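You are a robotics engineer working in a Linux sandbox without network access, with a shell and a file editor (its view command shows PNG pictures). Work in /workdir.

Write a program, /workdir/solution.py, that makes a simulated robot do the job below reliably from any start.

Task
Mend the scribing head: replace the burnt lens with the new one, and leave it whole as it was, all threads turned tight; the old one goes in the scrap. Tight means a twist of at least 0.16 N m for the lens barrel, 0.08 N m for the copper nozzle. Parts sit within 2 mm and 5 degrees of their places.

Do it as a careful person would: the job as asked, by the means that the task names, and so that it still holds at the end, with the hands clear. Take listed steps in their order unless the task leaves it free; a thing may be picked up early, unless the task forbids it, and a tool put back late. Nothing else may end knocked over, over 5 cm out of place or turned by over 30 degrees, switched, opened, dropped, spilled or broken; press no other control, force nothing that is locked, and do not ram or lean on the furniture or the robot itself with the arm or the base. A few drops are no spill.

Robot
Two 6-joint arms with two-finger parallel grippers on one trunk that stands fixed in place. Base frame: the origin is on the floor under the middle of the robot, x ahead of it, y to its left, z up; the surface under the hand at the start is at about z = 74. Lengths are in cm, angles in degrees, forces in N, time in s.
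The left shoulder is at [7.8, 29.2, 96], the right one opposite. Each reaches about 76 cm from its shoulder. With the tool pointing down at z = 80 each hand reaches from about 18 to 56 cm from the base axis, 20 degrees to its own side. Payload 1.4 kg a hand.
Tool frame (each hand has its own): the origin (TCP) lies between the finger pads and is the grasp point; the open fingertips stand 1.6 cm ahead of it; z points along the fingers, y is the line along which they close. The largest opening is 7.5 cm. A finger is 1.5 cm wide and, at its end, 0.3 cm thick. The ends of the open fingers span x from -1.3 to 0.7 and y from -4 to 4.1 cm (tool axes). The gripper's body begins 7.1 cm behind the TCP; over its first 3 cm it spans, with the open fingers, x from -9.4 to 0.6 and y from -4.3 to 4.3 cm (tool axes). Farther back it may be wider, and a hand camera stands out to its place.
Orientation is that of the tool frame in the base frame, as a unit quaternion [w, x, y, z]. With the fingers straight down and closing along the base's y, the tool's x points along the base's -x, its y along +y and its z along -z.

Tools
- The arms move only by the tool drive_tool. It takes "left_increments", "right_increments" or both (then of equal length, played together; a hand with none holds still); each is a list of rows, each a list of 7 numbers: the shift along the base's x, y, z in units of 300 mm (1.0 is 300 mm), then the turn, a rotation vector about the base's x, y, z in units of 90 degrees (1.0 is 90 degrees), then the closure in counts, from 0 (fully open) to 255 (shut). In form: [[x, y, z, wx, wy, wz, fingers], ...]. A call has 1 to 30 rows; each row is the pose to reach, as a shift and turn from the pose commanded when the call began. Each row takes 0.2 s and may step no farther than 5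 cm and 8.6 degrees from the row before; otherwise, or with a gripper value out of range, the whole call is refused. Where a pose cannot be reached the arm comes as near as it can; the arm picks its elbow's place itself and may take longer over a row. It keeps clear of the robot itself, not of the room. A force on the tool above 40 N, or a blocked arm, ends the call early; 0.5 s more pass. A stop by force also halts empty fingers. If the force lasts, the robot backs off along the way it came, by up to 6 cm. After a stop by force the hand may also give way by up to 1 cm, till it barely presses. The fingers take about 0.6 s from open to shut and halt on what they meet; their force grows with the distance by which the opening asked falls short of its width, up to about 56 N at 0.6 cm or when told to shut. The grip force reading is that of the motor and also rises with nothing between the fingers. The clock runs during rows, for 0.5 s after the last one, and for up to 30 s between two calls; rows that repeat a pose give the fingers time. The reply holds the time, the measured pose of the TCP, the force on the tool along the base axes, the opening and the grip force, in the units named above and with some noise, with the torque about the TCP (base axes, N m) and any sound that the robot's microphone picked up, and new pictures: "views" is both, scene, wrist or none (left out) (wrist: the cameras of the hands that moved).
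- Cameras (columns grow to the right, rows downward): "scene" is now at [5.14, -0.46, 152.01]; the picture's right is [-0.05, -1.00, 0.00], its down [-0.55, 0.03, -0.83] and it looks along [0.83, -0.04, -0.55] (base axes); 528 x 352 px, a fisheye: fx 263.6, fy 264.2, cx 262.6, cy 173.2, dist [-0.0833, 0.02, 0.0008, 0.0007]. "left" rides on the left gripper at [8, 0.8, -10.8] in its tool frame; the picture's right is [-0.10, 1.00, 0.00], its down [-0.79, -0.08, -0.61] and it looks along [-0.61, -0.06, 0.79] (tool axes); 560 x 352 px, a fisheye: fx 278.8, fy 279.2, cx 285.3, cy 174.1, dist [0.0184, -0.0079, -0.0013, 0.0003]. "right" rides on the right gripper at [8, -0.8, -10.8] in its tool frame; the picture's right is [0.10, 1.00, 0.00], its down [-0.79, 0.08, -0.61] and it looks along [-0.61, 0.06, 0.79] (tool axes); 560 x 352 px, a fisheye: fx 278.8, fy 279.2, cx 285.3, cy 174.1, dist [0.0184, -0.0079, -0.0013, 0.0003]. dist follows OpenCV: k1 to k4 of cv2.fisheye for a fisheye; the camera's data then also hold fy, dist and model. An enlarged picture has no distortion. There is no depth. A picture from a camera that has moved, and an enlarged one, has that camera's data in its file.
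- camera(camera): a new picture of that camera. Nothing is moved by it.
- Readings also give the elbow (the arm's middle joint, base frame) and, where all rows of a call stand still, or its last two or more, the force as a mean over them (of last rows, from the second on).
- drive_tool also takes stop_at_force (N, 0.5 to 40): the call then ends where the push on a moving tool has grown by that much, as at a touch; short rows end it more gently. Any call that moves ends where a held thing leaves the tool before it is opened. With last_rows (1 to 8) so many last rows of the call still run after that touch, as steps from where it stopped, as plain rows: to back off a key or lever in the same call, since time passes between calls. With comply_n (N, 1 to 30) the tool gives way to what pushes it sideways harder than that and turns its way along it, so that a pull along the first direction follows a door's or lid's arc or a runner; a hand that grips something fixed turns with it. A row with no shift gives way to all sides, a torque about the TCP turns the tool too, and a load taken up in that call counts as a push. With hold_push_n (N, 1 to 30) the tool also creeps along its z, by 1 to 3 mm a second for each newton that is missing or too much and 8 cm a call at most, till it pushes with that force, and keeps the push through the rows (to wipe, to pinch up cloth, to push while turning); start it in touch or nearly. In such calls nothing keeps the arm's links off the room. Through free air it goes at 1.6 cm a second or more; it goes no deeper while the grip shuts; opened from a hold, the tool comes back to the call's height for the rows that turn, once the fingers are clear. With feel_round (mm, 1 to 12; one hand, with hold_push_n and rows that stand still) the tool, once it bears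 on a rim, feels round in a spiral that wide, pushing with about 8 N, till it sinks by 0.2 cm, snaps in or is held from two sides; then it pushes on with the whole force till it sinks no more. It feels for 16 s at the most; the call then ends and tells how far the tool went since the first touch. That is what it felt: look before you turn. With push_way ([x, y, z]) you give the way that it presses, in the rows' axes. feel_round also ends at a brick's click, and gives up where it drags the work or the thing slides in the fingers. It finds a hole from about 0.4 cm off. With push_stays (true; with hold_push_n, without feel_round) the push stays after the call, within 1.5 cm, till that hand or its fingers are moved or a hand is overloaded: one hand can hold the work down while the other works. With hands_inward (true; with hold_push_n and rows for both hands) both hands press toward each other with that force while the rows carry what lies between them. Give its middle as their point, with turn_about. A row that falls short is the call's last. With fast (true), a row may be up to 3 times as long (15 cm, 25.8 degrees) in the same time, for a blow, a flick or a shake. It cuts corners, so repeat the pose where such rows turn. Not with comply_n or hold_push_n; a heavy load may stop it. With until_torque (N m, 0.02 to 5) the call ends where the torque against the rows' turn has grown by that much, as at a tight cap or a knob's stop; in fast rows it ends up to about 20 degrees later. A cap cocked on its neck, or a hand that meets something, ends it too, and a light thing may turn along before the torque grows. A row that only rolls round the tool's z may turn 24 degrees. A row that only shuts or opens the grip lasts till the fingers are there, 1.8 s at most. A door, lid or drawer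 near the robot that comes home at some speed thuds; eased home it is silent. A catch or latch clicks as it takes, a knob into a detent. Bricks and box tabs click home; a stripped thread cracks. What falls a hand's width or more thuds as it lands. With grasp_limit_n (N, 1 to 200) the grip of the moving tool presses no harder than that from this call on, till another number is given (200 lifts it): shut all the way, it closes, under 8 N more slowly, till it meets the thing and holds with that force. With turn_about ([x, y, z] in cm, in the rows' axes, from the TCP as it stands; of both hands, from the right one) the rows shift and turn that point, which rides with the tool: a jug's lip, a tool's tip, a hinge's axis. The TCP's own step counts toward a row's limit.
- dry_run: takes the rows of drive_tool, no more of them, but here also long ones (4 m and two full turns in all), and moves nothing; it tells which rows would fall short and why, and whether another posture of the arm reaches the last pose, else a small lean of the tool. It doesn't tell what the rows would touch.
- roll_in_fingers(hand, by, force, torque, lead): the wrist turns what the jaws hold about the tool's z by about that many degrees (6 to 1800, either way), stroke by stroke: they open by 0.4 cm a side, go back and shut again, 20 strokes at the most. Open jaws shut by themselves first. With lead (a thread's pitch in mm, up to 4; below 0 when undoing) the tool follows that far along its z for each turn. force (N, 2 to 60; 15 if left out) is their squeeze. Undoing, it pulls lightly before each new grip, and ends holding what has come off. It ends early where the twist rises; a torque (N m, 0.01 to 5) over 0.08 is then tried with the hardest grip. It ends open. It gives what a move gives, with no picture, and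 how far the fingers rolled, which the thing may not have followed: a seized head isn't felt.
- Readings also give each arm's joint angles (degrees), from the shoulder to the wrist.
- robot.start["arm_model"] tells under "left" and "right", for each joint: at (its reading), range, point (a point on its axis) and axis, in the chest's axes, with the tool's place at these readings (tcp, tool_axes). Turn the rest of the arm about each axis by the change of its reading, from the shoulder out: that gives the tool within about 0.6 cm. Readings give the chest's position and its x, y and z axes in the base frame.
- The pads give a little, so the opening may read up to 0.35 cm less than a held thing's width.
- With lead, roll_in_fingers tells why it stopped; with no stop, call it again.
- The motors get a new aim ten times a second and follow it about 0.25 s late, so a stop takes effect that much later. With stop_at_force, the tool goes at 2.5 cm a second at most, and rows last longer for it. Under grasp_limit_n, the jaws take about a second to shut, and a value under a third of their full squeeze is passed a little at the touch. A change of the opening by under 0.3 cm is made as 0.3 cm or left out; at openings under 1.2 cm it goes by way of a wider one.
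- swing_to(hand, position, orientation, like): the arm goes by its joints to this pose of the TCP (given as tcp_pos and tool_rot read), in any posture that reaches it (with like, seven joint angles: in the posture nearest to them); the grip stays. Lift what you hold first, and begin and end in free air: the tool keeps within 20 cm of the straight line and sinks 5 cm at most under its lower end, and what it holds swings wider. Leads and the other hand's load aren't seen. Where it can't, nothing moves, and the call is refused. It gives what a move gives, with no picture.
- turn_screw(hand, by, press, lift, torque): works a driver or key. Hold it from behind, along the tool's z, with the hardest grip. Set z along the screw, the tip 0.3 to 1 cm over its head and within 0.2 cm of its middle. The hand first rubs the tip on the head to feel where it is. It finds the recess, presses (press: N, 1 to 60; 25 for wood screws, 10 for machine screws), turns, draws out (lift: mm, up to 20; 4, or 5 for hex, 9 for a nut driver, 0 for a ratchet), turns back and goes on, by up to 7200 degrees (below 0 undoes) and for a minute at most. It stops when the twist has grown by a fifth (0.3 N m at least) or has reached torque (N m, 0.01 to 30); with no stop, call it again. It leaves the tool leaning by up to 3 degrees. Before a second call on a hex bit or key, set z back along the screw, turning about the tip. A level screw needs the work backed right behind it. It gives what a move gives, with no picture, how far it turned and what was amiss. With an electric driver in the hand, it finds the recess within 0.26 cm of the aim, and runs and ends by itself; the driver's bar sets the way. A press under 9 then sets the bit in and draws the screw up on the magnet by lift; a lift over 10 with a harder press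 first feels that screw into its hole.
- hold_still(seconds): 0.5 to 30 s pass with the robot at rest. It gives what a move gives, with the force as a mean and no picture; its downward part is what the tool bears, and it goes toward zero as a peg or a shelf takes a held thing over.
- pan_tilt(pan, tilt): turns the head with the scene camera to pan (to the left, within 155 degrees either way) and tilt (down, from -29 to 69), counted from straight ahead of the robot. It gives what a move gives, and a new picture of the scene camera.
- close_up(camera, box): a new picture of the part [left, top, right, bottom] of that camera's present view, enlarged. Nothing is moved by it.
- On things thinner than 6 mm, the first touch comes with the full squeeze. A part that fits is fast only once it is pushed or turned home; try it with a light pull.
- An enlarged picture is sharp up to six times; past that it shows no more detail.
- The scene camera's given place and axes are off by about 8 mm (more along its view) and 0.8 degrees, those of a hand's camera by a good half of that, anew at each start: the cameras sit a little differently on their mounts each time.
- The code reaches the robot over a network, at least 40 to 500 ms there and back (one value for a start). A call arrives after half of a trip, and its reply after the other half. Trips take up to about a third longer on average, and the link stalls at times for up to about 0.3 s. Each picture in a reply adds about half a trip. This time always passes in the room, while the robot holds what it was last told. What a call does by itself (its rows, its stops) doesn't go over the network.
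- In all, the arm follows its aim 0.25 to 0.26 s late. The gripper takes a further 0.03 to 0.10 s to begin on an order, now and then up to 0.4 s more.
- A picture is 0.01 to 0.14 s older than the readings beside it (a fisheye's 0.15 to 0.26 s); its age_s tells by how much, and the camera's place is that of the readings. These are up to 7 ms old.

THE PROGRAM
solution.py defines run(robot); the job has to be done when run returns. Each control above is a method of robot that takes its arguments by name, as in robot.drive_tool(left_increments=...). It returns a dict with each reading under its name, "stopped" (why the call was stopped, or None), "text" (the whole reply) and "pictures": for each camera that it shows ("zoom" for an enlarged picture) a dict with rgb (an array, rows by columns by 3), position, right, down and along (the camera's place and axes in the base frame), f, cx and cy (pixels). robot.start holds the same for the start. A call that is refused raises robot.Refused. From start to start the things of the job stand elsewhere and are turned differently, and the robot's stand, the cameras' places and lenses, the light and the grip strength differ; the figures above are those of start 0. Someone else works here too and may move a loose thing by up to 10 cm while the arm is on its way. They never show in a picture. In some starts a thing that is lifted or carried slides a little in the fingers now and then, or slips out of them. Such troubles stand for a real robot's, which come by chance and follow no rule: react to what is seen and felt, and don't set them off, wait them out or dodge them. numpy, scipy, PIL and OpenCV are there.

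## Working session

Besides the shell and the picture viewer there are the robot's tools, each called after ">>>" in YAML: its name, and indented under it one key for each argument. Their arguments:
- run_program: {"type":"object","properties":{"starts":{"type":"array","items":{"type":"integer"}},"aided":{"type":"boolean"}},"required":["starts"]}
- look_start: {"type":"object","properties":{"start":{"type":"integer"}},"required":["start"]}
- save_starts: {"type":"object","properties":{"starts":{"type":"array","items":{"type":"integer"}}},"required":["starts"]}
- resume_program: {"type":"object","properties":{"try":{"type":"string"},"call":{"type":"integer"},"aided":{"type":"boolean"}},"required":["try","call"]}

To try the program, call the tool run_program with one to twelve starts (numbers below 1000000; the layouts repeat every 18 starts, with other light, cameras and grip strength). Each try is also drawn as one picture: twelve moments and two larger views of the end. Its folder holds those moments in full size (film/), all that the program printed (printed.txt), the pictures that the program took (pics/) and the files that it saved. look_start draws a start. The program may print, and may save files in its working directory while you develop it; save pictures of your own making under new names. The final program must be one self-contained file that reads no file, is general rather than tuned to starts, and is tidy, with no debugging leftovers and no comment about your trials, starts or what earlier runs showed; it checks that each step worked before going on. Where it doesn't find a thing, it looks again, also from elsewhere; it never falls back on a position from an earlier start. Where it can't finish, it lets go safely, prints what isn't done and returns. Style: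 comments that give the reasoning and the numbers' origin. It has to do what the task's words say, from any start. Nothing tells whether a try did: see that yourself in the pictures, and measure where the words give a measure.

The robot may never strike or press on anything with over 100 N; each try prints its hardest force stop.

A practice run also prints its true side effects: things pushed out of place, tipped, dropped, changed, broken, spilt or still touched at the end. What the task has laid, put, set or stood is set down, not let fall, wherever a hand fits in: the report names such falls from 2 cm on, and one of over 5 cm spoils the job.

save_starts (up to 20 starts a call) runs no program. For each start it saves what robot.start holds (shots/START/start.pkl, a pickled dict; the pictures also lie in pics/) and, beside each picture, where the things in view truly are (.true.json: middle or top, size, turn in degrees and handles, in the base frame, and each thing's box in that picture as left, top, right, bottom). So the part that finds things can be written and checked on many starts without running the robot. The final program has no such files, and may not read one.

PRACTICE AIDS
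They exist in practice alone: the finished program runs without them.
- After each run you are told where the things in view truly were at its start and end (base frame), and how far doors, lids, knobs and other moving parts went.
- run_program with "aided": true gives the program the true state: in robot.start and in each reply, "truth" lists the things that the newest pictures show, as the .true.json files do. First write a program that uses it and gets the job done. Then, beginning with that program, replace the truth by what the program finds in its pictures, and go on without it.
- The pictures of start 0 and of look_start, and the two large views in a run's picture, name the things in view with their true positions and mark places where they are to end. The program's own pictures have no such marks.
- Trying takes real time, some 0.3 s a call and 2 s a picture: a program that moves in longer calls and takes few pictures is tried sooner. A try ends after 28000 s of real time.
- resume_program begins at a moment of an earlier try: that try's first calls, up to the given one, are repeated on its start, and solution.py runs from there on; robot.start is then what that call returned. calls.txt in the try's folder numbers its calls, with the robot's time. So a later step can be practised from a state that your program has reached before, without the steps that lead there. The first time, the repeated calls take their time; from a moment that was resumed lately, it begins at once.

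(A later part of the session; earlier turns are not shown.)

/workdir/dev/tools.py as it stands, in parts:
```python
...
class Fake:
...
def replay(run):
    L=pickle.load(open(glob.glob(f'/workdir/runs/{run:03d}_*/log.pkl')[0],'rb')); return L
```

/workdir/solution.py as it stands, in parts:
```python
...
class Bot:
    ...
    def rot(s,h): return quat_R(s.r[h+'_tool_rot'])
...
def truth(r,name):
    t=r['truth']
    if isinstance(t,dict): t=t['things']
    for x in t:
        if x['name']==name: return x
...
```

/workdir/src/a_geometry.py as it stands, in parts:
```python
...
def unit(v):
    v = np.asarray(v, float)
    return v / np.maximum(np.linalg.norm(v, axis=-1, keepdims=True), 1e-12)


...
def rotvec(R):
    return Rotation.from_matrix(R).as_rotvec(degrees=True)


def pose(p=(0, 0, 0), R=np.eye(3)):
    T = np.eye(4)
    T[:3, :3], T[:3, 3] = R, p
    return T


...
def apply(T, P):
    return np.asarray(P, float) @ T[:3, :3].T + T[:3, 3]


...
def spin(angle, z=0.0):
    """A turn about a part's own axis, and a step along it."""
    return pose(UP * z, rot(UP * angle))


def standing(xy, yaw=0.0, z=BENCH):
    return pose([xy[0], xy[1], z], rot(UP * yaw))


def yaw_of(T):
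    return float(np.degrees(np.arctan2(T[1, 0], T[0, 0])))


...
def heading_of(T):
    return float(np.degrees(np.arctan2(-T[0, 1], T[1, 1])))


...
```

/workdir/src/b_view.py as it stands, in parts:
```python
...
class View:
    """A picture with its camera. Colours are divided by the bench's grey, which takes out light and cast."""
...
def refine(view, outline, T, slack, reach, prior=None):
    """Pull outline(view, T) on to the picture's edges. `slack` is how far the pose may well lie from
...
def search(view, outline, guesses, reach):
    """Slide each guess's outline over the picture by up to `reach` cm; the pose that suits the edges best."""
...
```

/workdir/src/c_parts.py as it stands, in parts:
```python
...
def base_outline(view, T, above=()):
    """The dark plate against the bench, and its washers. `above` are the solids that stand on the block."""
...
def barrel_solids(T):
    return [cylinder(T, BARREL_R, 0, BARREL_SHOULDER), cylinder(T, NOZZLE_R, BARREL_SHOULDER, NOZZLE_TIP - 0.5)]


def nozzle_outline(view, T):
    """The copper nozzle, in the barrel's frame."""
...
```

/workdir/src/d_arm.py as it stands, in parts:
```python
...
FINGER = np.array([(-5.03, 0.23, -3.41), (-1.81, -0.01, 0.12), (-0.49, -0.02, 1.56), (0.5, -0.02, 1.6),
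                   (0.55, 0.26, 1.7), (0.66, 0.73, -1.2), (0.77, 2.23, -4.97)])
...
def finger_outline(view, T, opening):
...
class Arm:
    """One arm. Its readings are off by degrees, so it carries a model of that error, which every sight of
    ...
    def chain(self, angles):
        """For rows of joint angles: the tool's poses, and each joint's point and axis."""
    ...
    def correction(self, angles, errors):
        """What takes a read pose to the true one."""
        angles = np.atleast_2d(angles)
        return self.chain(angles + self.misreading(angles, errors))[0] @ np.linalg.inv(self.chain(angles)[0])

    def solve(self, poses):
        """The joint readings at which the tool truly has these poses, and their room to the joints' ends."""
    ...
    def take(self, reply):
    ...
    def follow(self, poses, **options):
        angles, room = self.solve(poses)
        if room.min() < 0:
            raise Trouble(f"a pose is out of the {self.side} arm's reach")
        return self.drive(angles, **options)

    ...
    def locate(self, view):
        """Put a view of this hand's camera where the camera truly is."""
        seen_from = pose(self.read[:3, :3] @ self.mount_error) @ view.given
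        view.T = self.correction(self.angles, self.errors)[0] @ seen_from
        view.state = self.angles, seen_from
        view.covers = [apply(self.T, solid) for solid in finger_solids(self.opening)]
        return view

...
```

```bash
cd /workdir; cat src/c_parts.py src/d_arm.py
```

```text
# ---------------------------------------------------------------- the parts
# Dimensions were measured in enlarged hand-camera pictures. Each part's frame has its origin in the
# middle of its underside and z along its axis.

PLATE = np.array([4.2, 3.2, 0.83])      # half length, half width and height of the head's foot plate
WASHERS = [(x, y) for x in (3.4, -3.4) for y in (2.4, -2.4)]
BLOCK, BLOCK_TOP = 2.5, 4.2             # half width and top of the block on the plate
BARREL_FOOT = 4.3                       # the tight barrel's rim above the bench
BARREL_R, BARREL_SHOULDER = 2.32, 6.88  # its knurled wall: radius and height
NOZZLE_R, NOZZLE_FOOT, NOZZLE_SHOULDER, NOZZLE_TIP = 1.215, 8.22, 9.15, 10.2    # above the barrel's rim
RING_R, RING_H = 1.75, 1.8


def cylinder(T, radius, bottom, top):
    return apply(T, np.vstack([arc("dark", radius, z, 16)[:, :3] for z in (bottom, top)]))


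def cuboid(T, half_x, half_y, bottom, top):
    return apply(T, [(x, y, z) for x in (half_x, -half_x) for y in (half_y, -half_y) for z in (bottom, top)])


def facing(view, T, radius):
    """The eye in the part's frame, its bearing, and half the angle of a cylinder's wall that it sees."""
    eye = apply(inv(T), view.eye)
    return eye, np.arctan2(eye[1], eye[0]), np.arccos(min(0.95, radius / max(norm(eye[:2]), 1e-6)))


def base_outline(view, T, above=()):
    """The dark plate against the bench, and its washers. `above` are the solids that stand on the block."""
    eye, r = apply(inv(T), view.eye), 0.12
    plate, block = [], []
    for out in np.array([(1, 0, 0), (-1, 0, 0), (0, 1, 0), (0, -1, 0)], float):
        along = np.cross(UP, out)
        middle, half = out * (PLATE - r), along * (PLATE - r)
        middle = middle + UP * (r - 0.03 if (eye - middle) @ out > 0 else PLATE[2] - r)
        plate.append(bevel("dark", eye, middle - half, middle + half, out, r, 24))
        middle, half = out * (BLOCK - r) + UP * (BLOCK_TOP - r), along * (BLOCK - r)
        if (eye - middle) @ out < 0:
            block.append(bevel("dark", eye, middle - half, middle + half, out, r, 16))
    for centre in WASHERS:
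        plate += [arc("dark", 0.164, 1.02, 8, centre=centre), arc("light", 0.34, 0.99, 12, centre=centre)]
    covers = [*view.covers, *above]
    return np.vstack([unhidden(view, placed(T, plate), [cuboid(T, BLOCK, BLOCK, PLATE[2], BLOCK_TOP), *covers]),
                      unhidden(view, placed(T, block), [cuboid(T, *PLATE[:2], 0, PLATE[2]), *covers])])


def barrel_solids(T):
    return [cylinder(T, BARREL_R, 0, BARREL_SHOULDER), cylinder(T, NOZZLE_R, BARREL_SHOULDER, NOZZLE_TIP - 0.5)]


def nozzle_outline(view, T):
    """The copper nozzle, in the barrel's frame."""
    eye, bearing, half = facing(view, T, NOZZLE_R)
    edges = [arc("copper", NOZZLE_R, NOZZLE_FOOT, 24, bearing, half), arc("dark", 0.075, NOZZLE_TIP, 6)]
    # The shoulder's far rim shows except where the cone stands before it.
    cone = apply(T, np.vstack([arc("dark", 0.18, NOZZLE_TIP, 8)[:, :3], arc("dark", 0.8, NOZZLE_SHOULDER, 8)[:, :3]]))
    rim = unhidden(view, placed(T, [arc("copper", NOZZLE_R, NOZZLE_SHOULDER, 24, bearing + np.pi, np.pi - half)]), [cone])
    return unhidden(view, np.vstack([placed(T, edges), rim]), view.covers)


def barrel_outline(view, T):
    """Grey metal hardly shows against the bench: what does is the nozzle, and the rim before the dark base."""
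    _, bearing, half = facing(view, T, BARREL_R)
    rim = placed(T, [arc("light", BARREL_R, 0, 30, bearing, 0.9 * half)])
    return np.vstack([nozzle_outline(view, T), unhidden(view, rim, view.covers)])


def head_outline(view, T):
    """The whole head with the barrel screwed on."""
    barrel = T @ spin(0, BARREL_FOOT)
    return np.vstack([base_outline(view, T, barrel_solids(barrel)), barrel_outline(view, barrel)])


# ---------------------------------------------------------------- the arms

JOINTS = [0, 1, 3, 4, 5, 6]     # of the seven angles in the readings, the third never moves
OPEN, TIP = 7.5, 1.6            # widest opening, and the fingertips ahead of the TCP


# A finger's silhouette in its camera: up the pad's far edge, over the tip and down the finger's back.
# Tool frame, with y counted from the pad's face; triangulated from pictures at several openings.
FINGER = np.array([(-5.03, 0.23, -3.41), (-1.81, -0.01, 0.12), (-0.49, -0.02, 1.56), (0.5, -0.02, 1.6),
                   (0.55, 0.26, 1.7), (0.66, 0.73, -1.2), (0.77, 2.23, -4.97)])


def finger_solids(opening):
    """The two fingers, and the slide that they run on, in the tool frame."""
    tip = np.vstack([FINGER[1:6], [(-2.9, 0.05, -1.2), (0.66, 0, -1.2)]])
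    root = np.array([*tip[-3:], (0.8, 2.9, -6.7), (0.8, 0.3, -6.7), (-7.5, 0.3, -6.7)])
    fingers = [(shape + [0, opening / 2, 0]) * [1, side, 1] for side in (1, -1) for shape in (tip, root)]
    return [*fingers, cuboid(pose([-4.3, 0, 0]), 5.1, 6.0, -9.0, -6.5)]


def finger_outline(view, T, opening):
    edges = []
    for side in (1, -1):
        corners = (FINGER + [0, opening / 2, 0]) * [1, side, 1]
        outward = [(0, -side, 0)] * 3 + [(1, 0, 1)] + [(0, side, 0)] * 2
        for start, end, out, count in zip(corners, corners[1:], outward, (10, 8, 8, 5, 14, 16)):
            points = start + np.linspace(0.15, 0.85, count)[:, None] * (end - start)
            edges.append(edge("dark", points, unit(end - start), out))
    return unhidden(view, placed(T, edges), [])


class Arm:
    """One arm. Its readings are off by degrees, so it carries a model of that error, which every sight of
    the head improves. All poses that go in and out are true ones by that model."""

    # Doubt about each joint's reading: a fixed offset, a drift over 60 degrees of travel, and the sag
    # under the arm's weight (degrees per N m).
    DOUBT = np.r_[0.7, 2.0, 2.5, 2.5, 2.0, 3.5, [0.4] * 6, 0.01, 0.15, 0.3, 1.0, 1.0, 0.01]

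    def __init__(self, robot, side):
        self.robot, self.side = robot, side
        start = robot.start
        model, chest = start["arm_model"][side], pose(start["chest position"], np.array(start["chest axes"]).T)
        self.zero = np.array(model["at"])[JOINTS]
        self.limits = np.array(model["range"])[JOINTS]
        self.points = apply(chest, np.array(model["point"])[JOINTS])
        self.axes = unit(np.array(model["axis"])[JOINTS] @ chest[:3, :3].T)
        self.tool = chest @ pose(model["tcp"], Rotation.from_matrix(np.array(model["tool_axes"]).T).as_matrix())
        self.shoulder = self.points[0]
        self.errors = np.zeros(len(self.DOUBT))
        self.sightings = []
        self.take(start)
        self.command = self.read
        self.closure = 0
        self.mount = inv(self.read) @ View(start["pictures"][side]).given    # the camera as the robot places it
        self.mount_error = np.zeros(3)

    # -- kinematics

    def chain(self, angles):
        """For rows of joint angles: the tool's poses, and each joint's point and axis."""
        angles = np.atleast_2d(angles)
        R, t = np.tile(np.eye(3), (len(angles), 1, 1)), np.zeros((len(angles), 3))
        points, axes = [], []
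        for point, axis, angle in zip(self.points, self.axes, (angles - self.zero).T):
            points.append(R @ point + t)
            axes.append(R @ axis)
            R = R @ rot(angle[:, None] * axis)
            t = points[-1] - R @ point
        T = np.tile(np.eye(4), (len(angles), 1, 1))
        T[:, :3, :3], T[:, :3, 3] = R, t
        return T @ self.tool, np.stack(points, 1), np.stack(axes, 1)

    def misreading(self, angles, errors):
        """True minus read joint angles."""
        T, points, axes = self.chain(angles)
        # Rough link masses (kg) suffice: the sag per N m is fitted.
        links = [(1.4, points[:, 1:3].mean(1)), (1.0, points[:, 2:4].mean(1)), (0.45, points[:, 3:5].mean(1)),
                 (0.4, points[:, 5]), (0.7, (T @ [-4, 0, -8, 1])[:, :3])]
        weight = np.stack([sum(mass * 0.098 * (np.cross(UP, centre - points[:, j]) * axes[:, j]).sum(1)
                               for mass, centre in links[max(0, j - 1):]) for j in range(6)], 1)
        usual = np.array([0, 30, 90, 60, 90, 0]), np.array([0, 8, 5, 0, 0, 0])     # a working posture, its torques
        return errors[:6] + errors[6:12] * (angles - usual[0]) / 60 + errors[12:18] * (weight - usual[1])

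    def correction(self, angles, errors):
        """What takes a read pose to the true one."""
        angles = np.atleast_2d(angles)
        return self.chain(angles + self.misreading(angles, errors))[0] @ np.linalg.inv(self.chain(angles)[0])

    def solve(self, poses):
        """The joint readings at which the tool truly has these poses, and their room to the joints' ends."""
        poses = np.array(poses).reshape(-1, 4, 4)
        way = poses[:, :3, 3] - 16 * poses[:, :3, 2] - 4 * poses[:, :3, 0] - self.shoulder      # to the wrist
        bearing = np.degrees(np.arctan2(way[:, 1], way[:, 0]))
        angles = np.tile([0.0, 30, 80, 60, 90, 0], (len(poses), 1))
        angles[:, 0] = bearing * self.axes[0, 2]
        angles[:, 5] = wrap(bearing - np.degrees(np.arctan2(-poses[:, 0, 1], poses[:, 1, 1])))
        for _ in range(14):
            T, points, axes = self.chain(angles)
            # A radian of turn counts as much as 20 cm of way.
            turn = np.radians(rotvec(poses[:, :3, :3] @ T[:, :3, :3].transpose(0, 2, 1)))
            miss = np.c_[poses[:, :3, 3] - T[:, :3, 3], 20 * turn]
            J = np.concatenate([np.cross(axes, T[:, None, :3, 3] - points), 20 * axes], 2)
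            step = np.degrees(np.linalg.solve(J @ J.transpose(0, 2, 1) + 0.5 * np.eye(6), J @ miss[..., None])[..., 0])
            angles = angles + step * np.minimum(1, 25 / np.maximum(np.abs(step).max(1, keepdims=True), 1e-9))
        angles = angles - self.misreading(angles - self.misreading(angles, self.errors), self.errors)
        # The elbow is kept 12 degrees short of straight, where the arm would lose a direction.
        ends = self.limits + np.outer([0, 0, 1, 0, 0, 0], [22, 0])
        room = np.minimum(angles - ends[:, 0], ends[:, 1] - angles).min(1)
        return angles, np.where(np.linalg.norm(miss, axis=1) < 0.02, room, -90)

    # -- readings

    def take(self, reply):
        side = self.side
        w, x, y, z = reply[side + "_tool_rot"]
        self.read = pose(reply[side + "_tcp_pos"], Rotation.from_quat([x, y, z, w]).as_matrix())
        self.angles = np.array(reply[side + "_joint angles"])[JOINTS]
        self.opening = reply[side + "_opening"]
        self.force = np.array(reply.get(side + "_mean force", reply[side + "_contact_force"]))
        self.moment = np.array(reply[side + "_moment"])
        self.reply = reply

    @property
    def T(self):
        return self.correction(self.angles, self.errors)[0] @ self.read

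    def bearing(self, point):
        return float(np.degrees(np.arctan2(*(np.asarray(point)[:2] - self.shoulder[:2])[::-1])))

    def distance(self, point):
        return norm(np.asarray(point)[:2] - self.shoulder[:2])

    # -- moving

    def drive(self, angles, rest=1, **options):
        """Go through these rows of joint readings, and stay `rest` rows at the last. Returns why it was
        stopped early, if it was."""
        poses = list(self.chain(angles)[0])
        rows = [T for A, B in zip([self.command] + poses, poses) for T in line(A, B, 4.0, 8.0)]
        return self.send(rows + rows[-1:] * rest, **options)

    def send(self, rows, **options):
        for first in range(0, len(rows), 30):
            chunk = rows[first:first + 30]
            increments = [[*map(float, gap(T, self.command) / [30, 30, 30, 90, 90, 90]), self.closure] for T in chunk]
            self.take(self.robot.drive_tool(**{self.side + "_increments": increments}, views="none", **options))
            stopped = self.reply["stopped"] or ("out of reach" if "out of reach" in self.reply["text"] else None)
            # After a stop the robot commands the place where the hand has got to.
            self.command = self.read if stopped else chunk[-1]
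            if stopped:
                return stopped
        return None

    def follow(self, poses, **options):
        angles, room = self.solve(poses)
        if room.min() < 0:
            raise Trouble(f"a pose is out of the {self.side} arm's reach")
        return self.drive(angles, **options)

    def move(self, goal, step=1.0, **options):
        return self.follow(line(self.T, goal, step), **options)

    def open_to(self, width):
        self.closure = int(round(255 * (1 - width / OPEN)))
        self.send([self.command] * 3)

    def squeeze(self, force):
        self.closure = 255
        self.send([self.command] * 4, grasp_limit_n=force)

    # -- seeing

    def locate(self, view):
        """Put a view of this hand's camera where the camera truly is."""
        seen_from = pose(self.read[:3, :3] @ self.mount_error) @ view.given
        view.T = self.correction(self.angles, self.errors)[0] @ seen_from
        view.state = self.angles, seen_from
        view.covers = [apply(self.T, solid) for solid in finger_solids(self.opening)]
        return view

    def look(self, points, border=8):
        """An enlarged picture that holds these points."""
        wide = View(self.robot.start["pictures"][self.side])
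        wide.T = self.T @ pose(self.mount_error) @ self.mount
        return self.locate(enlarge(self.robot, self.side, wide, points, border))


def enlarge(robot, camera, wide, points, border):
    uv = np.clip(wide.pix(points), 0, wide.size)
    # A box under a sixth of the picture's width shows no more detail.
    half = np.clip(np.ptp(uv, axis=0).max() / 2 + border, wide.size[0] / 12, wide.size[1] / 2)
    middle = np.clip((uv.min(0) + uv.max(0)) / 2, half, wide.size - half)
    box = [int(v) for v in (*(middle - half), *(middle + half))]
    return View(robot.close_up(camera=camera, box=box)["pictures"]["zoom"])
```

```bash
cd /workdir; cat dev/tools.py dev/mont.py dev/t1.py dev/t4.py; cat dev/lib0.py
```

```text
import sys,pickle,glob,json
sys.path.insert(0,'/workdir/dev')
from mont import mont
for _f in sorted(glob.glob('/workdir/src/[a-y]_*.py')): exec(compile(open(_f).read(),_f,'exec'))
np.set_printoptions(suppress=True,linewidth=170,precision=2)
class Fake:
    def __init__(s,start): s.start=start
def draw(view,edges=None,solids=(),im=None,gamma=0.8):
    if im is None: im=(255*np.clip(view.image/1.9,0,1)**gamma).astype(np.uint8).copy()
    for so in solids: cv2.polylines(im,[cv2.convexHull(np.clip(view.pix(so),-3000,3000).astype(np.int32))],True,(255,255,0),1)
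    if edges is not None and len(edges):
        uv,n,off,found=find_edges(view,edges,2.5)
        for u,o,f in zip(uv,off,found): cv2.circle(im,tuple(np.round(u).astype(int)),1,(0,255,0) if f and abs(o)<1.5 else (255,0,255),-1)
    return im
def truths(n):
    d={}
    for c in ['scene','right','left']:
        for t in json.load(open(f'/workdir/shots/{n%18}/pics/000_{c}.true.json'))['things']: d[t['name']]=t
    return d
def replay(run):
    L=pickle.load(open(glob.glob(f'/workdir/runs/{run:03d}_*/log.pkl')[0],'rb')); return L
import sys
from PIL import Image, ImageDraw
def mont(ims,cols,out='/workdir/pics/m.png',size=None,labels=None):
    import numpy as np
    ims=[Image.open(i) if isinstance(i,str) else (Image.fromarray(i) if isinstance(i,np.ndarray) else i) for i in ims]
    if size: ims=[i.resize((size,int(i.height*size/i.width)),Image.LANCZOS) for i in ims]
    w=max(i.width for i in ims);h=max(i.height for i in ims)
    W=Image.new('RGB',(w*cols,h*((len(ims)+cols-1)//cols)))
    for k,i in enumerate(ims):
        W.paste(i,((k%cols)*w,(k//cols)*h))
        if labels: ImageDraw.Draw(W).text(((k%cols)*w+3,(k//cols)*h+3),str(labels[k]),fill=(255,255,0))
    W.save(out)
if __name__=='__main__':
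    fs=sys.argv[3:]
    mont(fs,int(sys.argv[1]),size=int(sys.argv[2]) or None,labels=[f.split('/')[-1][:-4] for f in fs])
from tools import *
import time
L=replay(5); arm=Arm(Fake(L[0][2]),'right'); arm.mount_error=np.array([0.55,-0.24,-0.97])
H=standing([40.4,-15.5],-141); ims=[]
for i,(n,k,r) in enumerate(L):
    if 'right_tcp_pos' in r: arm.take(r)
    if n=='close_up' and k['camera']=='right' and (i>27 or i in(6,14)):
        v=arm.locate(View(r['pictures']['zoom'])); t0=time.time()
        T=H
        if i>27:
            B=search(v,lambda v,T:base_outline(v,T,barrel_solids(T@spin(0,BARREL_FOOT))),[H@spin(a) for a in range(-8,9,4)],3.0)
            N=search(v,nozzle_outline,[H@spin(0,BARREL_FOOT)],3.0)
            ax=apply(N,[0,0,9])-B[:3,3]; T=pose(B[:3,3],rot(np.degrees(np.cross(UP,unit(ax))))@B[:3,:3]) if len(nozzle_outline(v,N))>12 else B
            t1=time.time()
            f=refine(v,head_outline,T,[2,2,2,5,5,5],0.4); T=f.T
            print(i,gap(T,H),round(f.share,2),np.sqrt(np.diag(f.doubt)),round(t1-t0,2),round(time.time()-t1,2))
        ims.append(draw(v,head_outline(v,T),v.covers))
mont([ims[k] for k in (0,1,4,10,12,13)],3)
t0=time.time(); a,room=arm.solve([tool_pose([40,-15,z],23) for z in np.linspace(75,100,300)]); print(time.time()-t0,a[::60],room[::60])
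from tools import *
R=[]
for n in range(18):
    st=pickle.load(open(f'../shots/{n}/start.pkl','rb'))
    for side in('left','right'):
        arm=Arm(Fake(st),side); v=arm.locate(View(st['pictures'][side]))
        o=lambda v,T:finger_outline(v,T,arm.opening)
        ray=unit(arm.T[:3,3]-v.eye)
        T=search(v,o,[pose(ray*d)@arm.T for d in np.arange(-1.5,1.6,.3)],1.2)
        f=refine(v,o,T,[1,1,1,.4,.4,.4],.25,arm.T)
        e=gap(inv(arm.T)@f.T,pose()); R.append(np.r_[e,(inv(f.T)@v.T)[:3,3]*[1,1 if side=='left' else -1,1]])
        print(n,side,e,round(f.share,2),arm.mount[:3,3],(inv(f.T)@v.T)[:3,3],arm.opening,round(float(np.median(v.rgb)),0))
R=np.array(R); print(R.mean(0),R.std(0))
import numpy as np, cv2, pickle, time
from scipy.spatial.transform import Rotation as Rot
def quat_R(q): return Rot.from_quat([q[1],q[2],q[3],q[0]]).as_matrix()
def down(yaw):
    c,s=np.cos(np.radians(yaw)),np.sin(np.radians(yaw))
    return np.array([[-c,-s,0],[-s,c,0],[0,0,-1.]])
def rv(R): return Rot.from_matrix(R).as_rotvec(degrees=True)
def Rv(v): return Rot.from_rotvec(v,degrees=True).as_matrix()
def cam_R(p): return np.array([p['right'],p['down'],p['along']]).T
def project(p,X,R=None,t=None):
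    R=cam_R(p) if R is None else R
    t=np.array(p['position']) if t is None else t
    c=(np.atleast_2d(X)-t)@R
    if p.get('model')=='fisheye':
        r=np.hypot(c[:,0],c[:,1]); th=np.arctan2(r,c[:,2]); k=p['dist']
        d=th*(1+k[0]*th**2+k[1]*th**4+k[2]*th**6+k[3]*th**8)/np.maximum(r,1e-9)
        return np.c_[p['f']*c[:,0]*d+p['cx'],p['fy']*c[:,1]*d+p['cy']]
    return np.c_[p['f']*c[:,0]/c[:,2]+p['cx'],p['f']*c[:,1]/c[:,2]+p['cy']]
LOG=[]
class Bot:
    def __init__(s,robot):
        s.robot=robot; s.r=robot.start
        s.cmd={h:[np.array(s.r[h+'_tcp_pos']),quat_R(s.r[h+'_tool_rot'])] for h in('left','right')}
        s.grip={'left':0,'right':0}
        LOG.append(('start',{},robot.start))
    def call(s,name,**kw):
        r=getattr(s.robot,name)(**kw)
        if 'right_tcp_pos' in r: s.r=r
        LOG.append((name,kw,r))
        return r
    def pos(s,h): return np.array(s.r[h+'_tcp_pos'])
    def rot(s,h): return quat_R(s.r[h+'_tool_rot'])
    def rel(s,h,d=(0,0,0),w=(0,0,0),grip=None,step=2.5,astep=6,hold=0,n=None,**kw):
        d=np.array(d,float);w=np.array(w,float)
        if grip is not None: s.grip[h]=grip
        n=n or int(max(1,np.ceil(np.linalg.norm(d)/step),np.ceil(np.linalg.norm(w)/astep)))
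        rows=[list(d*i/n/30)+list(w*i/n/90)+[s.grip[h]] for i in range(1,n+1)]
        rows+=[rows[-1]]*hold
        kw.setdefault('views','none')
        r=s.call('drive_tool',**{h+'_increments':[[float(x) for x in q] for q in rows]},**kw)
        s.cmd[h]=[s.cmd[h][0]+d,Rv(w)@s.cmd[h][1]]
        return r
    def go(s,h,p,R,**kw):
        return s.rel(h,np.array(p)-s.cmd[h][0],rv(R@s.cmd[h][1].T),**kw)
    def zoom(s,cam,c,half):
        c=[np.clip(c[0],half,(528 if cam=='scene' else 560)-half),np.clip(c[1],half,352-half)]
        return s.call('close_up',camera=cam,box=[int(c[0]-half),int(c[1]-half),int(c[0]+half),int(c[1]+half)])['pictures']['zoom']
    def show(s,h,tag=''):
        r=s.r
        print(tag,'t',r['clock'],'pos',s.pos(h),'err',np.round(s.pos(h)-s.cmd[h][0],2),np.round(rv(s.rot(h)@s.cmd[h][1].T),2),'F',r[h+'_contact_force'],'M',r[h+'_moment'],'open',r[h+'_opening'],r[h+'_grip_force'],'stop',r['stopped'])
def truth(r,name):
    t=r['truth']
    if isinstance(t,dict): t=t['things']
    for x in t:
        if x['name']==name: return x
def save(): pickle.dump(LOG,open('log.pkl','wb'))
```

```bash
cd /workdir; cat dev/e3.py; cat runs/006_start2/printed.txt | cut -c1-600; cat runs/006_start2/calls.txt | cut -c1-200 | head -40; ls runs/006_start2 runs/006_start2/pics; cat dev/cal1.py
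```

```text
def tr(r):
    for t in r.get('truth',[]):
        if any(k in t['name'] for k in ('lens','nozzle','ring','spacer','window')) and 'coaster' not in t['name']: print('    ',t)
def look(b,X,half=80):
    r=b.call('camera',camera='right'); pic=r['pictures']['right']; tr(r)
    b.zoom('right',project(pic,X)[0],half)
def extra(r): print('   >>',[l for l in r['text'].split('\n') if not l.startswith(('left','right_','chest','head pan','clock'))])
def run(robot):
    b=Bot(robot)
    H=np.array([40.4,-15.5,74.])
    b.call('pan_tilt',pan=-20,tilt=62)
    R=Rv([-1.24,2.12,0])@down(23)
    b.go('right',[40.68,-15.91,94],R,hold=2); b.show('right')
    look(b,H+[0,0,6])
    b.go('right',[40.68,-15.91,83],R,hold=2,step=1.5,stop_at_force=15); b.show('right')
    look(b,H+[0,0,6],100)
    r=b.rel('right',grip=255,hold=3,grasp_limit_n=15); b.show('right'); extra(r)
    look(b,H+[0,0,6],100)
    for i in range(2):
        r=b.call('roll_in_fingers',hand='right',by=-180,force=30,lead=-1.5); b.show('right'); extra(r)
        look(b,H+[0,0,6],100)
    save()
 t 3.7 pos [ 40.57 -16.03  93.91] err [-0.11 -0.12 -0.09] [-0.01 -0.04 -0.15] F [-2.4, -0.9, 0.6] M [-0.01, -0.03, -0.02] open 7.49 0.0 stop None
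     {'name': 'lens', 'centre': [36.5, -33.1, 74.9], 'size': [3.5, 3.5, 1.8], 'yaw': 148.0, 'tilt': 0, 'foot_top_z': [74.0, 75.8]}
     {'name': 'lens barrel', 'centre': [40.4, -15.5, 82.7], 'size': [4.7, 4.7, 8.9], 'yaw': -141.0, 'tilt': 0, 'foot_top_z': [78.3, 87.1]}
     {'name': 'copper nozzle', 'centre': [40.4, -15.5, 87.5], 'size': [2.5, 2.4, 2.0], 'yaw': -141.0, 'tilt': 0, 'foot_top_z': [86.5, 88.5]}
 t 9.7 pos [ 40.66 -15.94  83.08] err [-0.02 -0.03  0.08] [-0.   -0.03  0.07] F [-0.4, 0.3, 0.4] M [0.02, 0.02, 0.01] open 7.49 0.0 stop None
     {'name': 'lens', 'centre': [36.5, -33.1, 74.9], 'size': [3.5, 3.5, 1.8], 'yaw': 148.0, 'tilt': 0, 'foot_top_z': [74.0, 75.8]}
     {'name': 'lens barrel', 'centre': [40.4, -15.5, 82.7], 'size': [4.7, 4.7, 8.9], 'yaw': -141.0, 'tilt': 0, 'foot_top_z': [78.3, 87.1]}
     {'name': 'copper nozzle', 'centre': [40.4, -15.5, 87.5], 'size': [2.5, 2.4, 2.0], 'yaw': -141.0, 'tilt': 0, 'foot_top_z': [86.5, 88.5]}
 t 13.7 pos [ 40.68 -15.87  83.01] err [0.   0.04 0.01] [ 0.11 -0.01 -0.04] F [-0.3, -1.1, 0.1] M [0.08, -0.05, 0.0] open 4.61 17.4 stop None
   >> ["right joints allow a turn about the tool's z of: [120.0, -120.0]"]
     {'name': 'lens', 'centre': [36.5, -33.1, 74.9], 'size': [3.5, 3.5, 1.8], 'yaw': 148.0, 'tilt': 0, 'foot_top_z': [74.0, 75.8]}
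     {'name': 'lens barrel', 'centre': [40.5, -15.5, 82.7], 'size': [4.7, 4.7, 8.9], 'yaw': -141.0, 'tilt': 0, 'foot_top_z': [78.3, 87.2]}
     {'name': 'copper nozzle', 'centre': [40.5, -15.5, 87.5], 'size': [2.5, 2.4, 2.0], 'yaw': -141.0, 'tilt': 0, 'foot_top_z': [86.5, 88.5]}
 t 83.7 pos [ 40.62 -15.42  82.63] err [-0.06  0.49 -0.37] [  4.09   3.2  123.63] F [0.2, -0.3, 0.0] M [0.0, 0.03, -0.01] open 7.49 0.1 stop None
   >> ['fingers rolled: -103.0', 'strokes: 5']
     {'name': 'lens', 'centre': [36.5, -33.1, 74.9], 'size': [3.5, 3.5, 1.8], 'yaw': 148.0, 'tilt': 0, 'foot_top_z': [74.0, 75.8]}
     {'name': 'lens barrel', 'centre': [40.0, -15.3, 82.7], 'size': [4.7, 4.7, 8.9], 'yaw': -45.0, 'tilt': 0, 'foot_top_z': [78.3, 87.2]}
     {'name': 'copper nozzle', 'centre': [40.0, -15.3, 87.5], 'size': [2.5, 2.4, 2.0], 'yaw': -45.0, 'tilt': 0, 'foot_top_z': [86.5, 88.5]}
 t 115.4 pos [ 40.51 -15.48  82.93] err [-0.17  0.43 -0.07] [ 3.52  2.84 98.48] F [4.5, 3.3, 0.3] M [-0.11, 0.27, -0.1] open 4.61 28.0 stop the arm has no room for the strokes
   >> ['fingers rolled: -22.0', 'strokes: 3', 'stopped: the arm has no room for the strokes']
     {'name': 'lens', 'centre': [36.5, -33.1, 74.9], 'size': [3.5, 3.5, 1.8], 'yaw': 148.0, 'tilt': 0, 'foot_top_z': [74.0, 75.8]}
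     {'name': 'lens barrel', 'centre': [40.0, -15.4, 82.8], 'size': [4.7, 4.7, 8.9], 'yaw': -25.0, 'tilt': 0, 'foot_top_z': [78.3, 87.2]}
     {'name': 'copper nozzle', 'centre': [40.0, -15.4, 87.5], 'size': [2.5, 2.4, 2.0], 'yaw': -25.0, 'tilt': 0, 'foot_top_z': [86.5, 88.5]}
1 1.2 s pan_tilt
2 3.7 s drive_tool
3 3.9 s camera
4 4.2 s close_up
5 9.7 s drive_tool
6 9.9 s camera
7 10.1 s close_up
8 13.7 s drive_tool
9 14.0 s camera
10 14.3 s close_up
11 83.7 s roll_in_fingers
12 83.8 s camera
13 84.1 s close_up
14 115.4 s roll_in_fingers
15 115.6 s camera
16 115.8 s close_up
runs/006_start2:
calls.txt
film
film.png
log.pkl
pics
printed.txt
solution.py

runs/006_start2/pics:
000_left.json
000_left.png
000_right.json
000_right.png
000_scene.json
000_scene.png
001_scene.json
001_scene.png
003_right.json
003_right.png
004_zoom.json
004_zoom.png
007_right.json
007_right.png
008_zoom.json
008_zoom.png
010_right.json
010_right.png
011_zoom.json
011_zoom.png
014_right.json
014_right.png
015_zoom.json
015_zoom.png
018_right.json
018_right.png
019_zoom.json
019_zoom.png
import pickle,sys
sys.path.insert(0,'/workdir/dev')
from vis0 import *
from kin0 import Kin,IDX,quat_R
from scipy.optimize import least_squares
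np.set_printoptions(suppress=True,linewidth=160)
L=pickle.load(open('runs/005_start2/log.pkl','rb'))
D=pickle.load(open('dev/ba3.pkl','rb')); k=Kin(L[0][2],'right')
H=pose([40.4,-15.5,74],rot([0,0,-141]))
def grav(q):
    p,R,J,P=k.fk(q,True); A=J[3:].T
    ms=[(1,1.4,(P[1]+P[2])/2),(2,1.0,(P[2]+P[3])/2),(3,.45,(P[3]+P[4])/2),(4,.4,P[5]),(5,.7,p+R@[-4,0,-8])]
    return np.array([sum(A[j]@np.cross((c-P[j])/100,[0,0,-9.8*m]) for l,m,c in ms if l>=j) for j in range(6)])
def f(x,use,show=False):
    o=[]
    for i,T,C,r in D:
        q=np.array(r['right_joint angles'])[IDX]; Tr=pose(r['right_tcp_pos'],quat_R(r['right_tool_rot']))
        p0,R0=k.fk(q); p1,R1=k.fk(q+x[:6]+use*x[6:12]*grav(q))
        Tt=pose(p1,R1)@inv(pose(p0,R0))@Tr
        M=inv(Tr)@C; M=nudge(M,x[12:18])
        Ht=nudge(H,np.r_[x[18:21],0,0,x[21]])
        pred=Tt@M; meas=Ht@inv(T)@C
        e=gap(meas@inv(M),pred@inv(M))
        if show: print(i,np.round(e,2),np.round(grav(q),1))
        o+=list(e/[.03,.03,.03,.1,.1,.15])
    return np.r_[o,x[:6]/3,x[6:12]/.5,x[12:15]/.6,x[15:18]/.5,x[18:21]/.04,x[21]/.4]
for use in (0,1):
    r=least_squares(f,np.zeros(22),args=(use,)); print(np.round(r.x,2),r.cost); f(r.x,use,True)
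    print('sd',np.round(np.sqrt(np.diag(np.linalg.inv(r.jac.T@r.jac))),2))
```

View /workdir/start0/pics/000_scene.png

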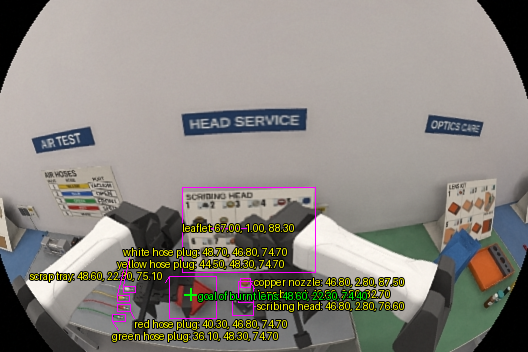

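```bash
cd /workdir; ls runs/002_start0/pics runs/003_start0/pics runs/004_start2/pics | grep png | tr '\n' ' '; python3 dev/mont.py 3 520 runs/006_start2/pics/004_zoom.png runs/006_start2/pics/008_zoom.png runs/006_start2/pics/011_zoom.png runs/006_start2/pics/015_zoom.png runs/006_start2/pics/019_zoom.png runs/006_start2/pics/001_scene.png
```

```text
000_left.png 000_right.png 000_scene.png 002_scene.png 003_zoom.png 004_zoom.png 005_zoom.png 006_zoom.png 007_zoom.png 008_zoom.png 000_left.png 000_right.png 000_scene.png 003_right.png 004_zoom.png 005_right.png 007_zoom.png 008_right.png 009_zoom.png 010_right.png 012_zoom.png 013_right.png 014_zoom.png 000_left.png 000_right.png 000_scene.png 001_scene.png 002_zoom.png 003_zoom.png 005_right.png 006_zoom.png 007_zoom.png 008_zoom.png 009_right.png 011_zoom.png 012_zoom.png 013_zoom.png 014_right.png 015_zoom.png 016_zoom.png 017_zoom.png 018_right.png 020_zoom.png 021_zoom.png 022_zoom.png 023_right.png 024_zoom.png 025_zoom.png 026_zoom.png 029_zoom.png 031_right.png 
```

View /workdir/pics/m.png

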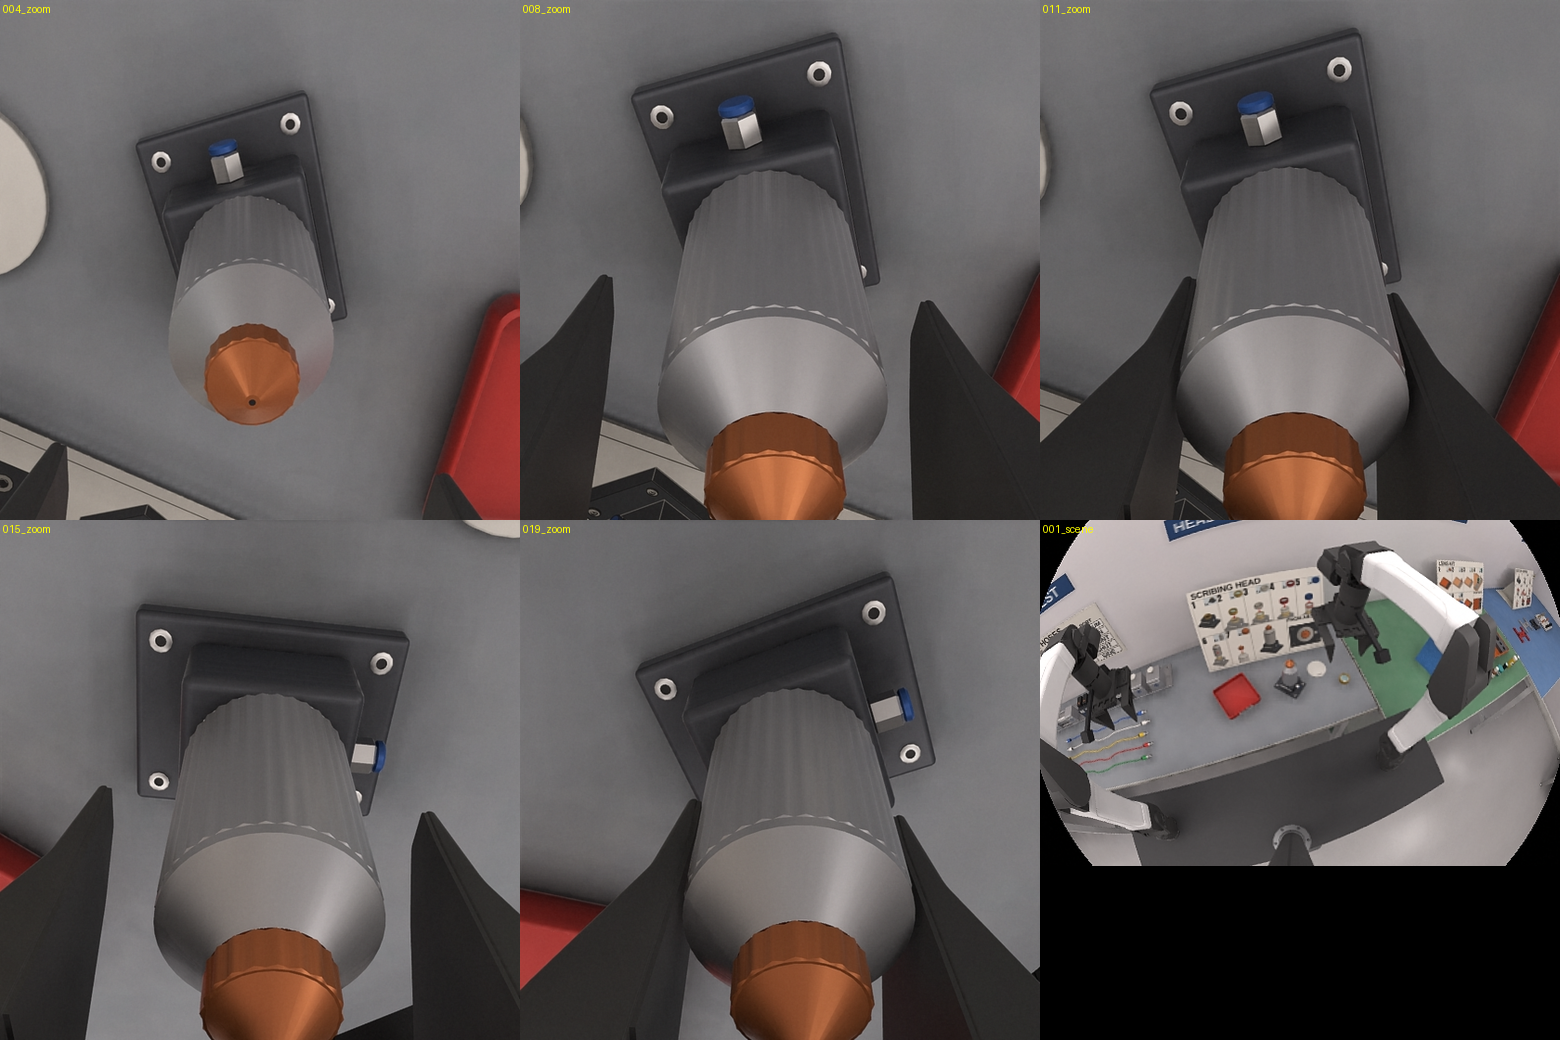

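```bash
cd /workdir; python3 - <<'EOF'
import re
s=open('src/d_arm.py').read()
s=s.replace('''    def look(self, points, border=8):''','''    def find_fingers(self):
        """The camera sits up to 1.3 cm from its given place. The fingers in its picture tell where."""
        def outline(view, T):
            return finger_outline(view, T, self.opening)

        view = self.look(apply(self.T, np.vstack([(FINGER[1:6] + [0, self.opening / 2, 0]) * [1, s, 1] for s in (1, -1)])), 35)
        depths = [pose(unit(self.T[:3, 3] - view.eye) * d) @ self.T for d in np.arange(-1.5, 1.6, 0.3)]
        fit = refine(view, outline, search(view, outline, depths, 1.2), [1, 1, 1, 0.3, 0.3, 0.3], 0.25, self.T)
        if fit.share > 0.6:
            self.mount_error -= apply(inv(self.T), fit.T[:3, 3])
        return fit.share > 0.6

    def learn(self, view, fit, stand):
        """Take in a sight of the head, which stands level on the bench, and fit the error model anew. Sights
        with the same `stand` show it at the same place. Returns the head's pose."""
        angles, seen_from = view.state
        _, points, axes = self.chain(angles)
        # Play in the joints, about 0.12 degrees each, is what the model can't follow.
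        play = np.c_[np.radians(np.cross(axes[0], fit.T[:3, 3] - points[0])), axes[0]]
        doubt = fit.doubt + 0.12 ** 2 * play.T @ play + np.diag(np.square([0.01] * 3 + [0.1] * 3))
        self.sightings.append((angles, seen_from @ inv(view.T) @ fit.T, np.linalg.cholesky(np.linalg.inv(doubt)).T, stand))
        angles, seen, weights, stands = map(np.array, zip(*self.sightings))

        def misses(errors, trust):
            heads = self.correction(angles, errors) @ seen
            result = np.zeros((len(heads), 6))
            for each in np.unique(stands):
                rows = np.flatnonzero(stands == each)
                level = standing(heads[rows[-1], :2, 3], yaw_of(heads[rows[-1]]))
                miss = np.c_[heads[rows, :3, 3] - level[:3, 3], rotvec(heads[rows, :3, :3] @ level[:3, :3].T)]
                W = weights[rows] * trust[rows, None, None]
                miss, free = (W @ miss[..., None]).ravel(), W[:, :, [0, 1, 5]].reshape(-1, 3)
                result[rows] = (miss - free @ np.linalg.lstsq(free, miss, rcond=None)[0]).reshape(-1, 6)
            return result.ravel()

        trust = np.ones(len(angles))
        for _ in range(3):
            miss = misses(self.errors, trust)
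            J = np.stack([(misses(self.errors + 0.01 * step, trust) - miss) / 0.01 for step in np.diag(self.DOUBT)], 1)
            step = np.linalg.solve(J.T @ J + np.eye(len(self.DOUBT)), -J.T @ miss - self.errors / self.DOUBT)
            self.errors = self.errors + step * self.DOUBT
            # A sight that disagrees with the rest, as of a head that was tipped or pushed, loses its say.
            trust = 1 / np.sqrt(1 + np.square((miss + J @ step).reshape(-1, 6) / trust[:, None]).sum(1) / 16)
        self.trust = trust
        before = view.T
        self.locate(view)
        return view.T @ inv(before) @ fit.T

    def look(self, points, border=8):''')
open('src/d_arm.py','w').write(s)
EOF
cat > dev/dbg.py <<'EOF'
# ---- development only
import pickle, time
np.set_printoptions(suppress=True, linewidth=200, precision=2)
LOG=[]
class Spy:
    def __init__(s, robot):
        s._r=robot; s.start=robot.start; s.Refused=robot.Refused; s.last=robot.start; s.truth={}
        s._note('start',{},robot.start)
    def _note(s,n,k,r):
        LOG.append((n,k,r)); s.last=r
        for t in r.get('truth',[]) or []: s.truth[t['name']]=t
    def __getattr__(s,n):
        f=getattr(s._r,n)
        def call(**k):
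            r=f(**k); s._note(n,k,r); return r
        return call
def save(): pickle.dump(LOG,open('log.pkl','wb'))
def show(arm,tag=''):
    r=arm.reply
    extra=[l for l in r['text'].split('\n') if l and not l.startswith(('left','right','chest','head pan','clock'))]
    print(f"[{len(LOG)-1}] {tag} t {r['clock']} T {arm.T[:3,3]} hd {heading_of(arm.T):.1f} lag {gap(arm.read,arm.command)} F {arm.force} M {arm.moment} open {arm.opening} g {r[arm.side+'_grip_force']} stop {r['stopped']} {extra or ''}")
def tr(robot,*names):
    for k,t in robot.truth.items():
        if any(n in k for n in names): print('     TRUE',k,t['centre'],t['size'],'yaw',t['yaw'],'tilt',t['tilt'],t['foot_top_z'])
EOF
cat > dev/mk.sh <<'EOF'
#!/bin/bash
# usage: mk.sh experiment.py
cd /workdir; cat src/[a-y]_*.py dev/dbg.py "$@" > solution.py; python3 -c "import ast;ast.parse(open('/workdir/solution.py').read())"
EOF
chmod +x dev/mk.sh
cat > dev/t5.py <<'EOF'
from tools import *
import time
L=replay(5); arm=Arm(Fake(L[0][2]),'right'); arm.mount_error=np.array([0.57,-0.28,-0.99])
H=standing([40.4,-15.5],-141); T=H
for i,(n,k,r) in enumerate(L):
    if 'right_tcp_pos' in r: arm.take(r)
    if n=='close_up' and k['camera']=='right' and (i>27):
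        v=arm.locate(View(r['pictures']['zoom'])); t0=time.time()
        if not arm.sightings:
            B=search(v,lambda v,T:base_outline(v,T,barrel_solids(T@spin(0,BARREL_FOOT))),[H@spin(a) for a in range(-8,9,4)],3.0)
            N=search(v,nozzle_outline,[H@spin(0,BARREL_FOOT)],3.0)
            ax=apply(N,[0,0,9])-B[:3,3]; G=pose(B[:3,3],rot(np.degrees(np.cross(UP,unit(ax))))@B[:3,:3]) if len(nozzle_outline(v,N))>12 else B
        else: G=search(v,head_outline,[T],2.0)
        f=refine(v,head_outline,G,[2,2,2,5,5,5],0.4)
        pre=gap(f.T,T); t0=time.time()
        T=arm.learn(v,f,0)
        print(i,round(f.share,2),'pred',pre,'post',gap(T,H),round(time.time()-t0,2),arm.trust.min())
        T=standing(T[:2,3],yaw_of(T))
print(arm.errors,arm.trust)
EOF
cd dev; python3 t5.py
```

```text
29 0.99 pred [-0.39 -0.82 -0.02 -1.34  2.29  4.03] post [ 1.37  0.22 -0.   -0.01  0.01  4.01] 0.25 0.9998987111231177
33 1.0 pred [-0.42 -0.31  0.04 -0.42  0.47 -0.29] post [ 1.    0.07  0.01 -0.21  0.24  1.43] 0.26 0.8739484750545063
37 1.0 pred [-0.37  0.09 -0.1  -0.21  0.99  0.1 ] post [ 0.43  0.09 -0.07 -0.08  0.55  0.77] 0.23 0.7749262420983208
41 0.99 pred [ 0.53  0.21  0.05  0.31 -0.48  0.15] post [ 0.7   0.16  0.04  0.19 -0.3   0.7 ] 0.26 0.7531281724476226
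45 0.98 pred [ 0.02  0.21 -0.    0.83 -0.23 -0.03] post [ 0.73  0.3   0.    0.68 -0.17  0.64] 0.3 0.6855479091084916
49 1.0 pred [-0.17  0.11 -0.09  1.07  0.2  -0.24] post [ 0.76  0.42 -0.06  0.9   0.22  0.51] 0.27 0.560790035393981
53 0.92 pred [ 0.19 -0.28  0.    0.47 -0.14 -0.05] post [ 1.02  0.13  0.    0.35 -0.11  0.48] 0.27 0.5655138957455027
57 0.99 pred [ 0.   -0.23  0.01 -0.22 -0.14 -0.09] post [ 0.98 -0.08  0.01 -0.17 -0.12  0.34] 0.24 0.5742612890941131
61 0.97 pred [ 0.34  0.16 -0.07 -0.12 -0.69 -1.17] post [ 1.01  0.09 -0.04 -0.12  0.02 -1.39] 0.32 0.5364766561437725
65 0.96 pred [ 0.1   0.08  0.   -0.08 -0.35  1.16] post [ 1.24  0.22  0.01 -0.08 -0.27 -0.34] 0.26 0.5018293820830022
69 0.89 pred [ 0.14  0.05 -0.06 -0.22 -0.57 -0.28] post [ 1.21  0.21 -0.06 -0.25 -0.41 -0.72] 0.3 0.48940887066133937
73 0.81 pred [ 0.1   0.05 -0.12 -0.42 -0.69 -0.78] post [ 1.16  0.22 -0.1  -0.24 -0.47 -1.91] 0.34 0.47559559480487124
[-0.02 -0.64  0.21 -2.36 -0.11  4.71 -0.08  0.03 -0.05 -0.63  0.   -0.07  0.    0.15 -0.06  0.43 -0.79 -0.  ] [0.93 0.68 0.48 0.94 0.77 0.54 0.78 0.95 0.67 0.92 0.8  0.48]
```

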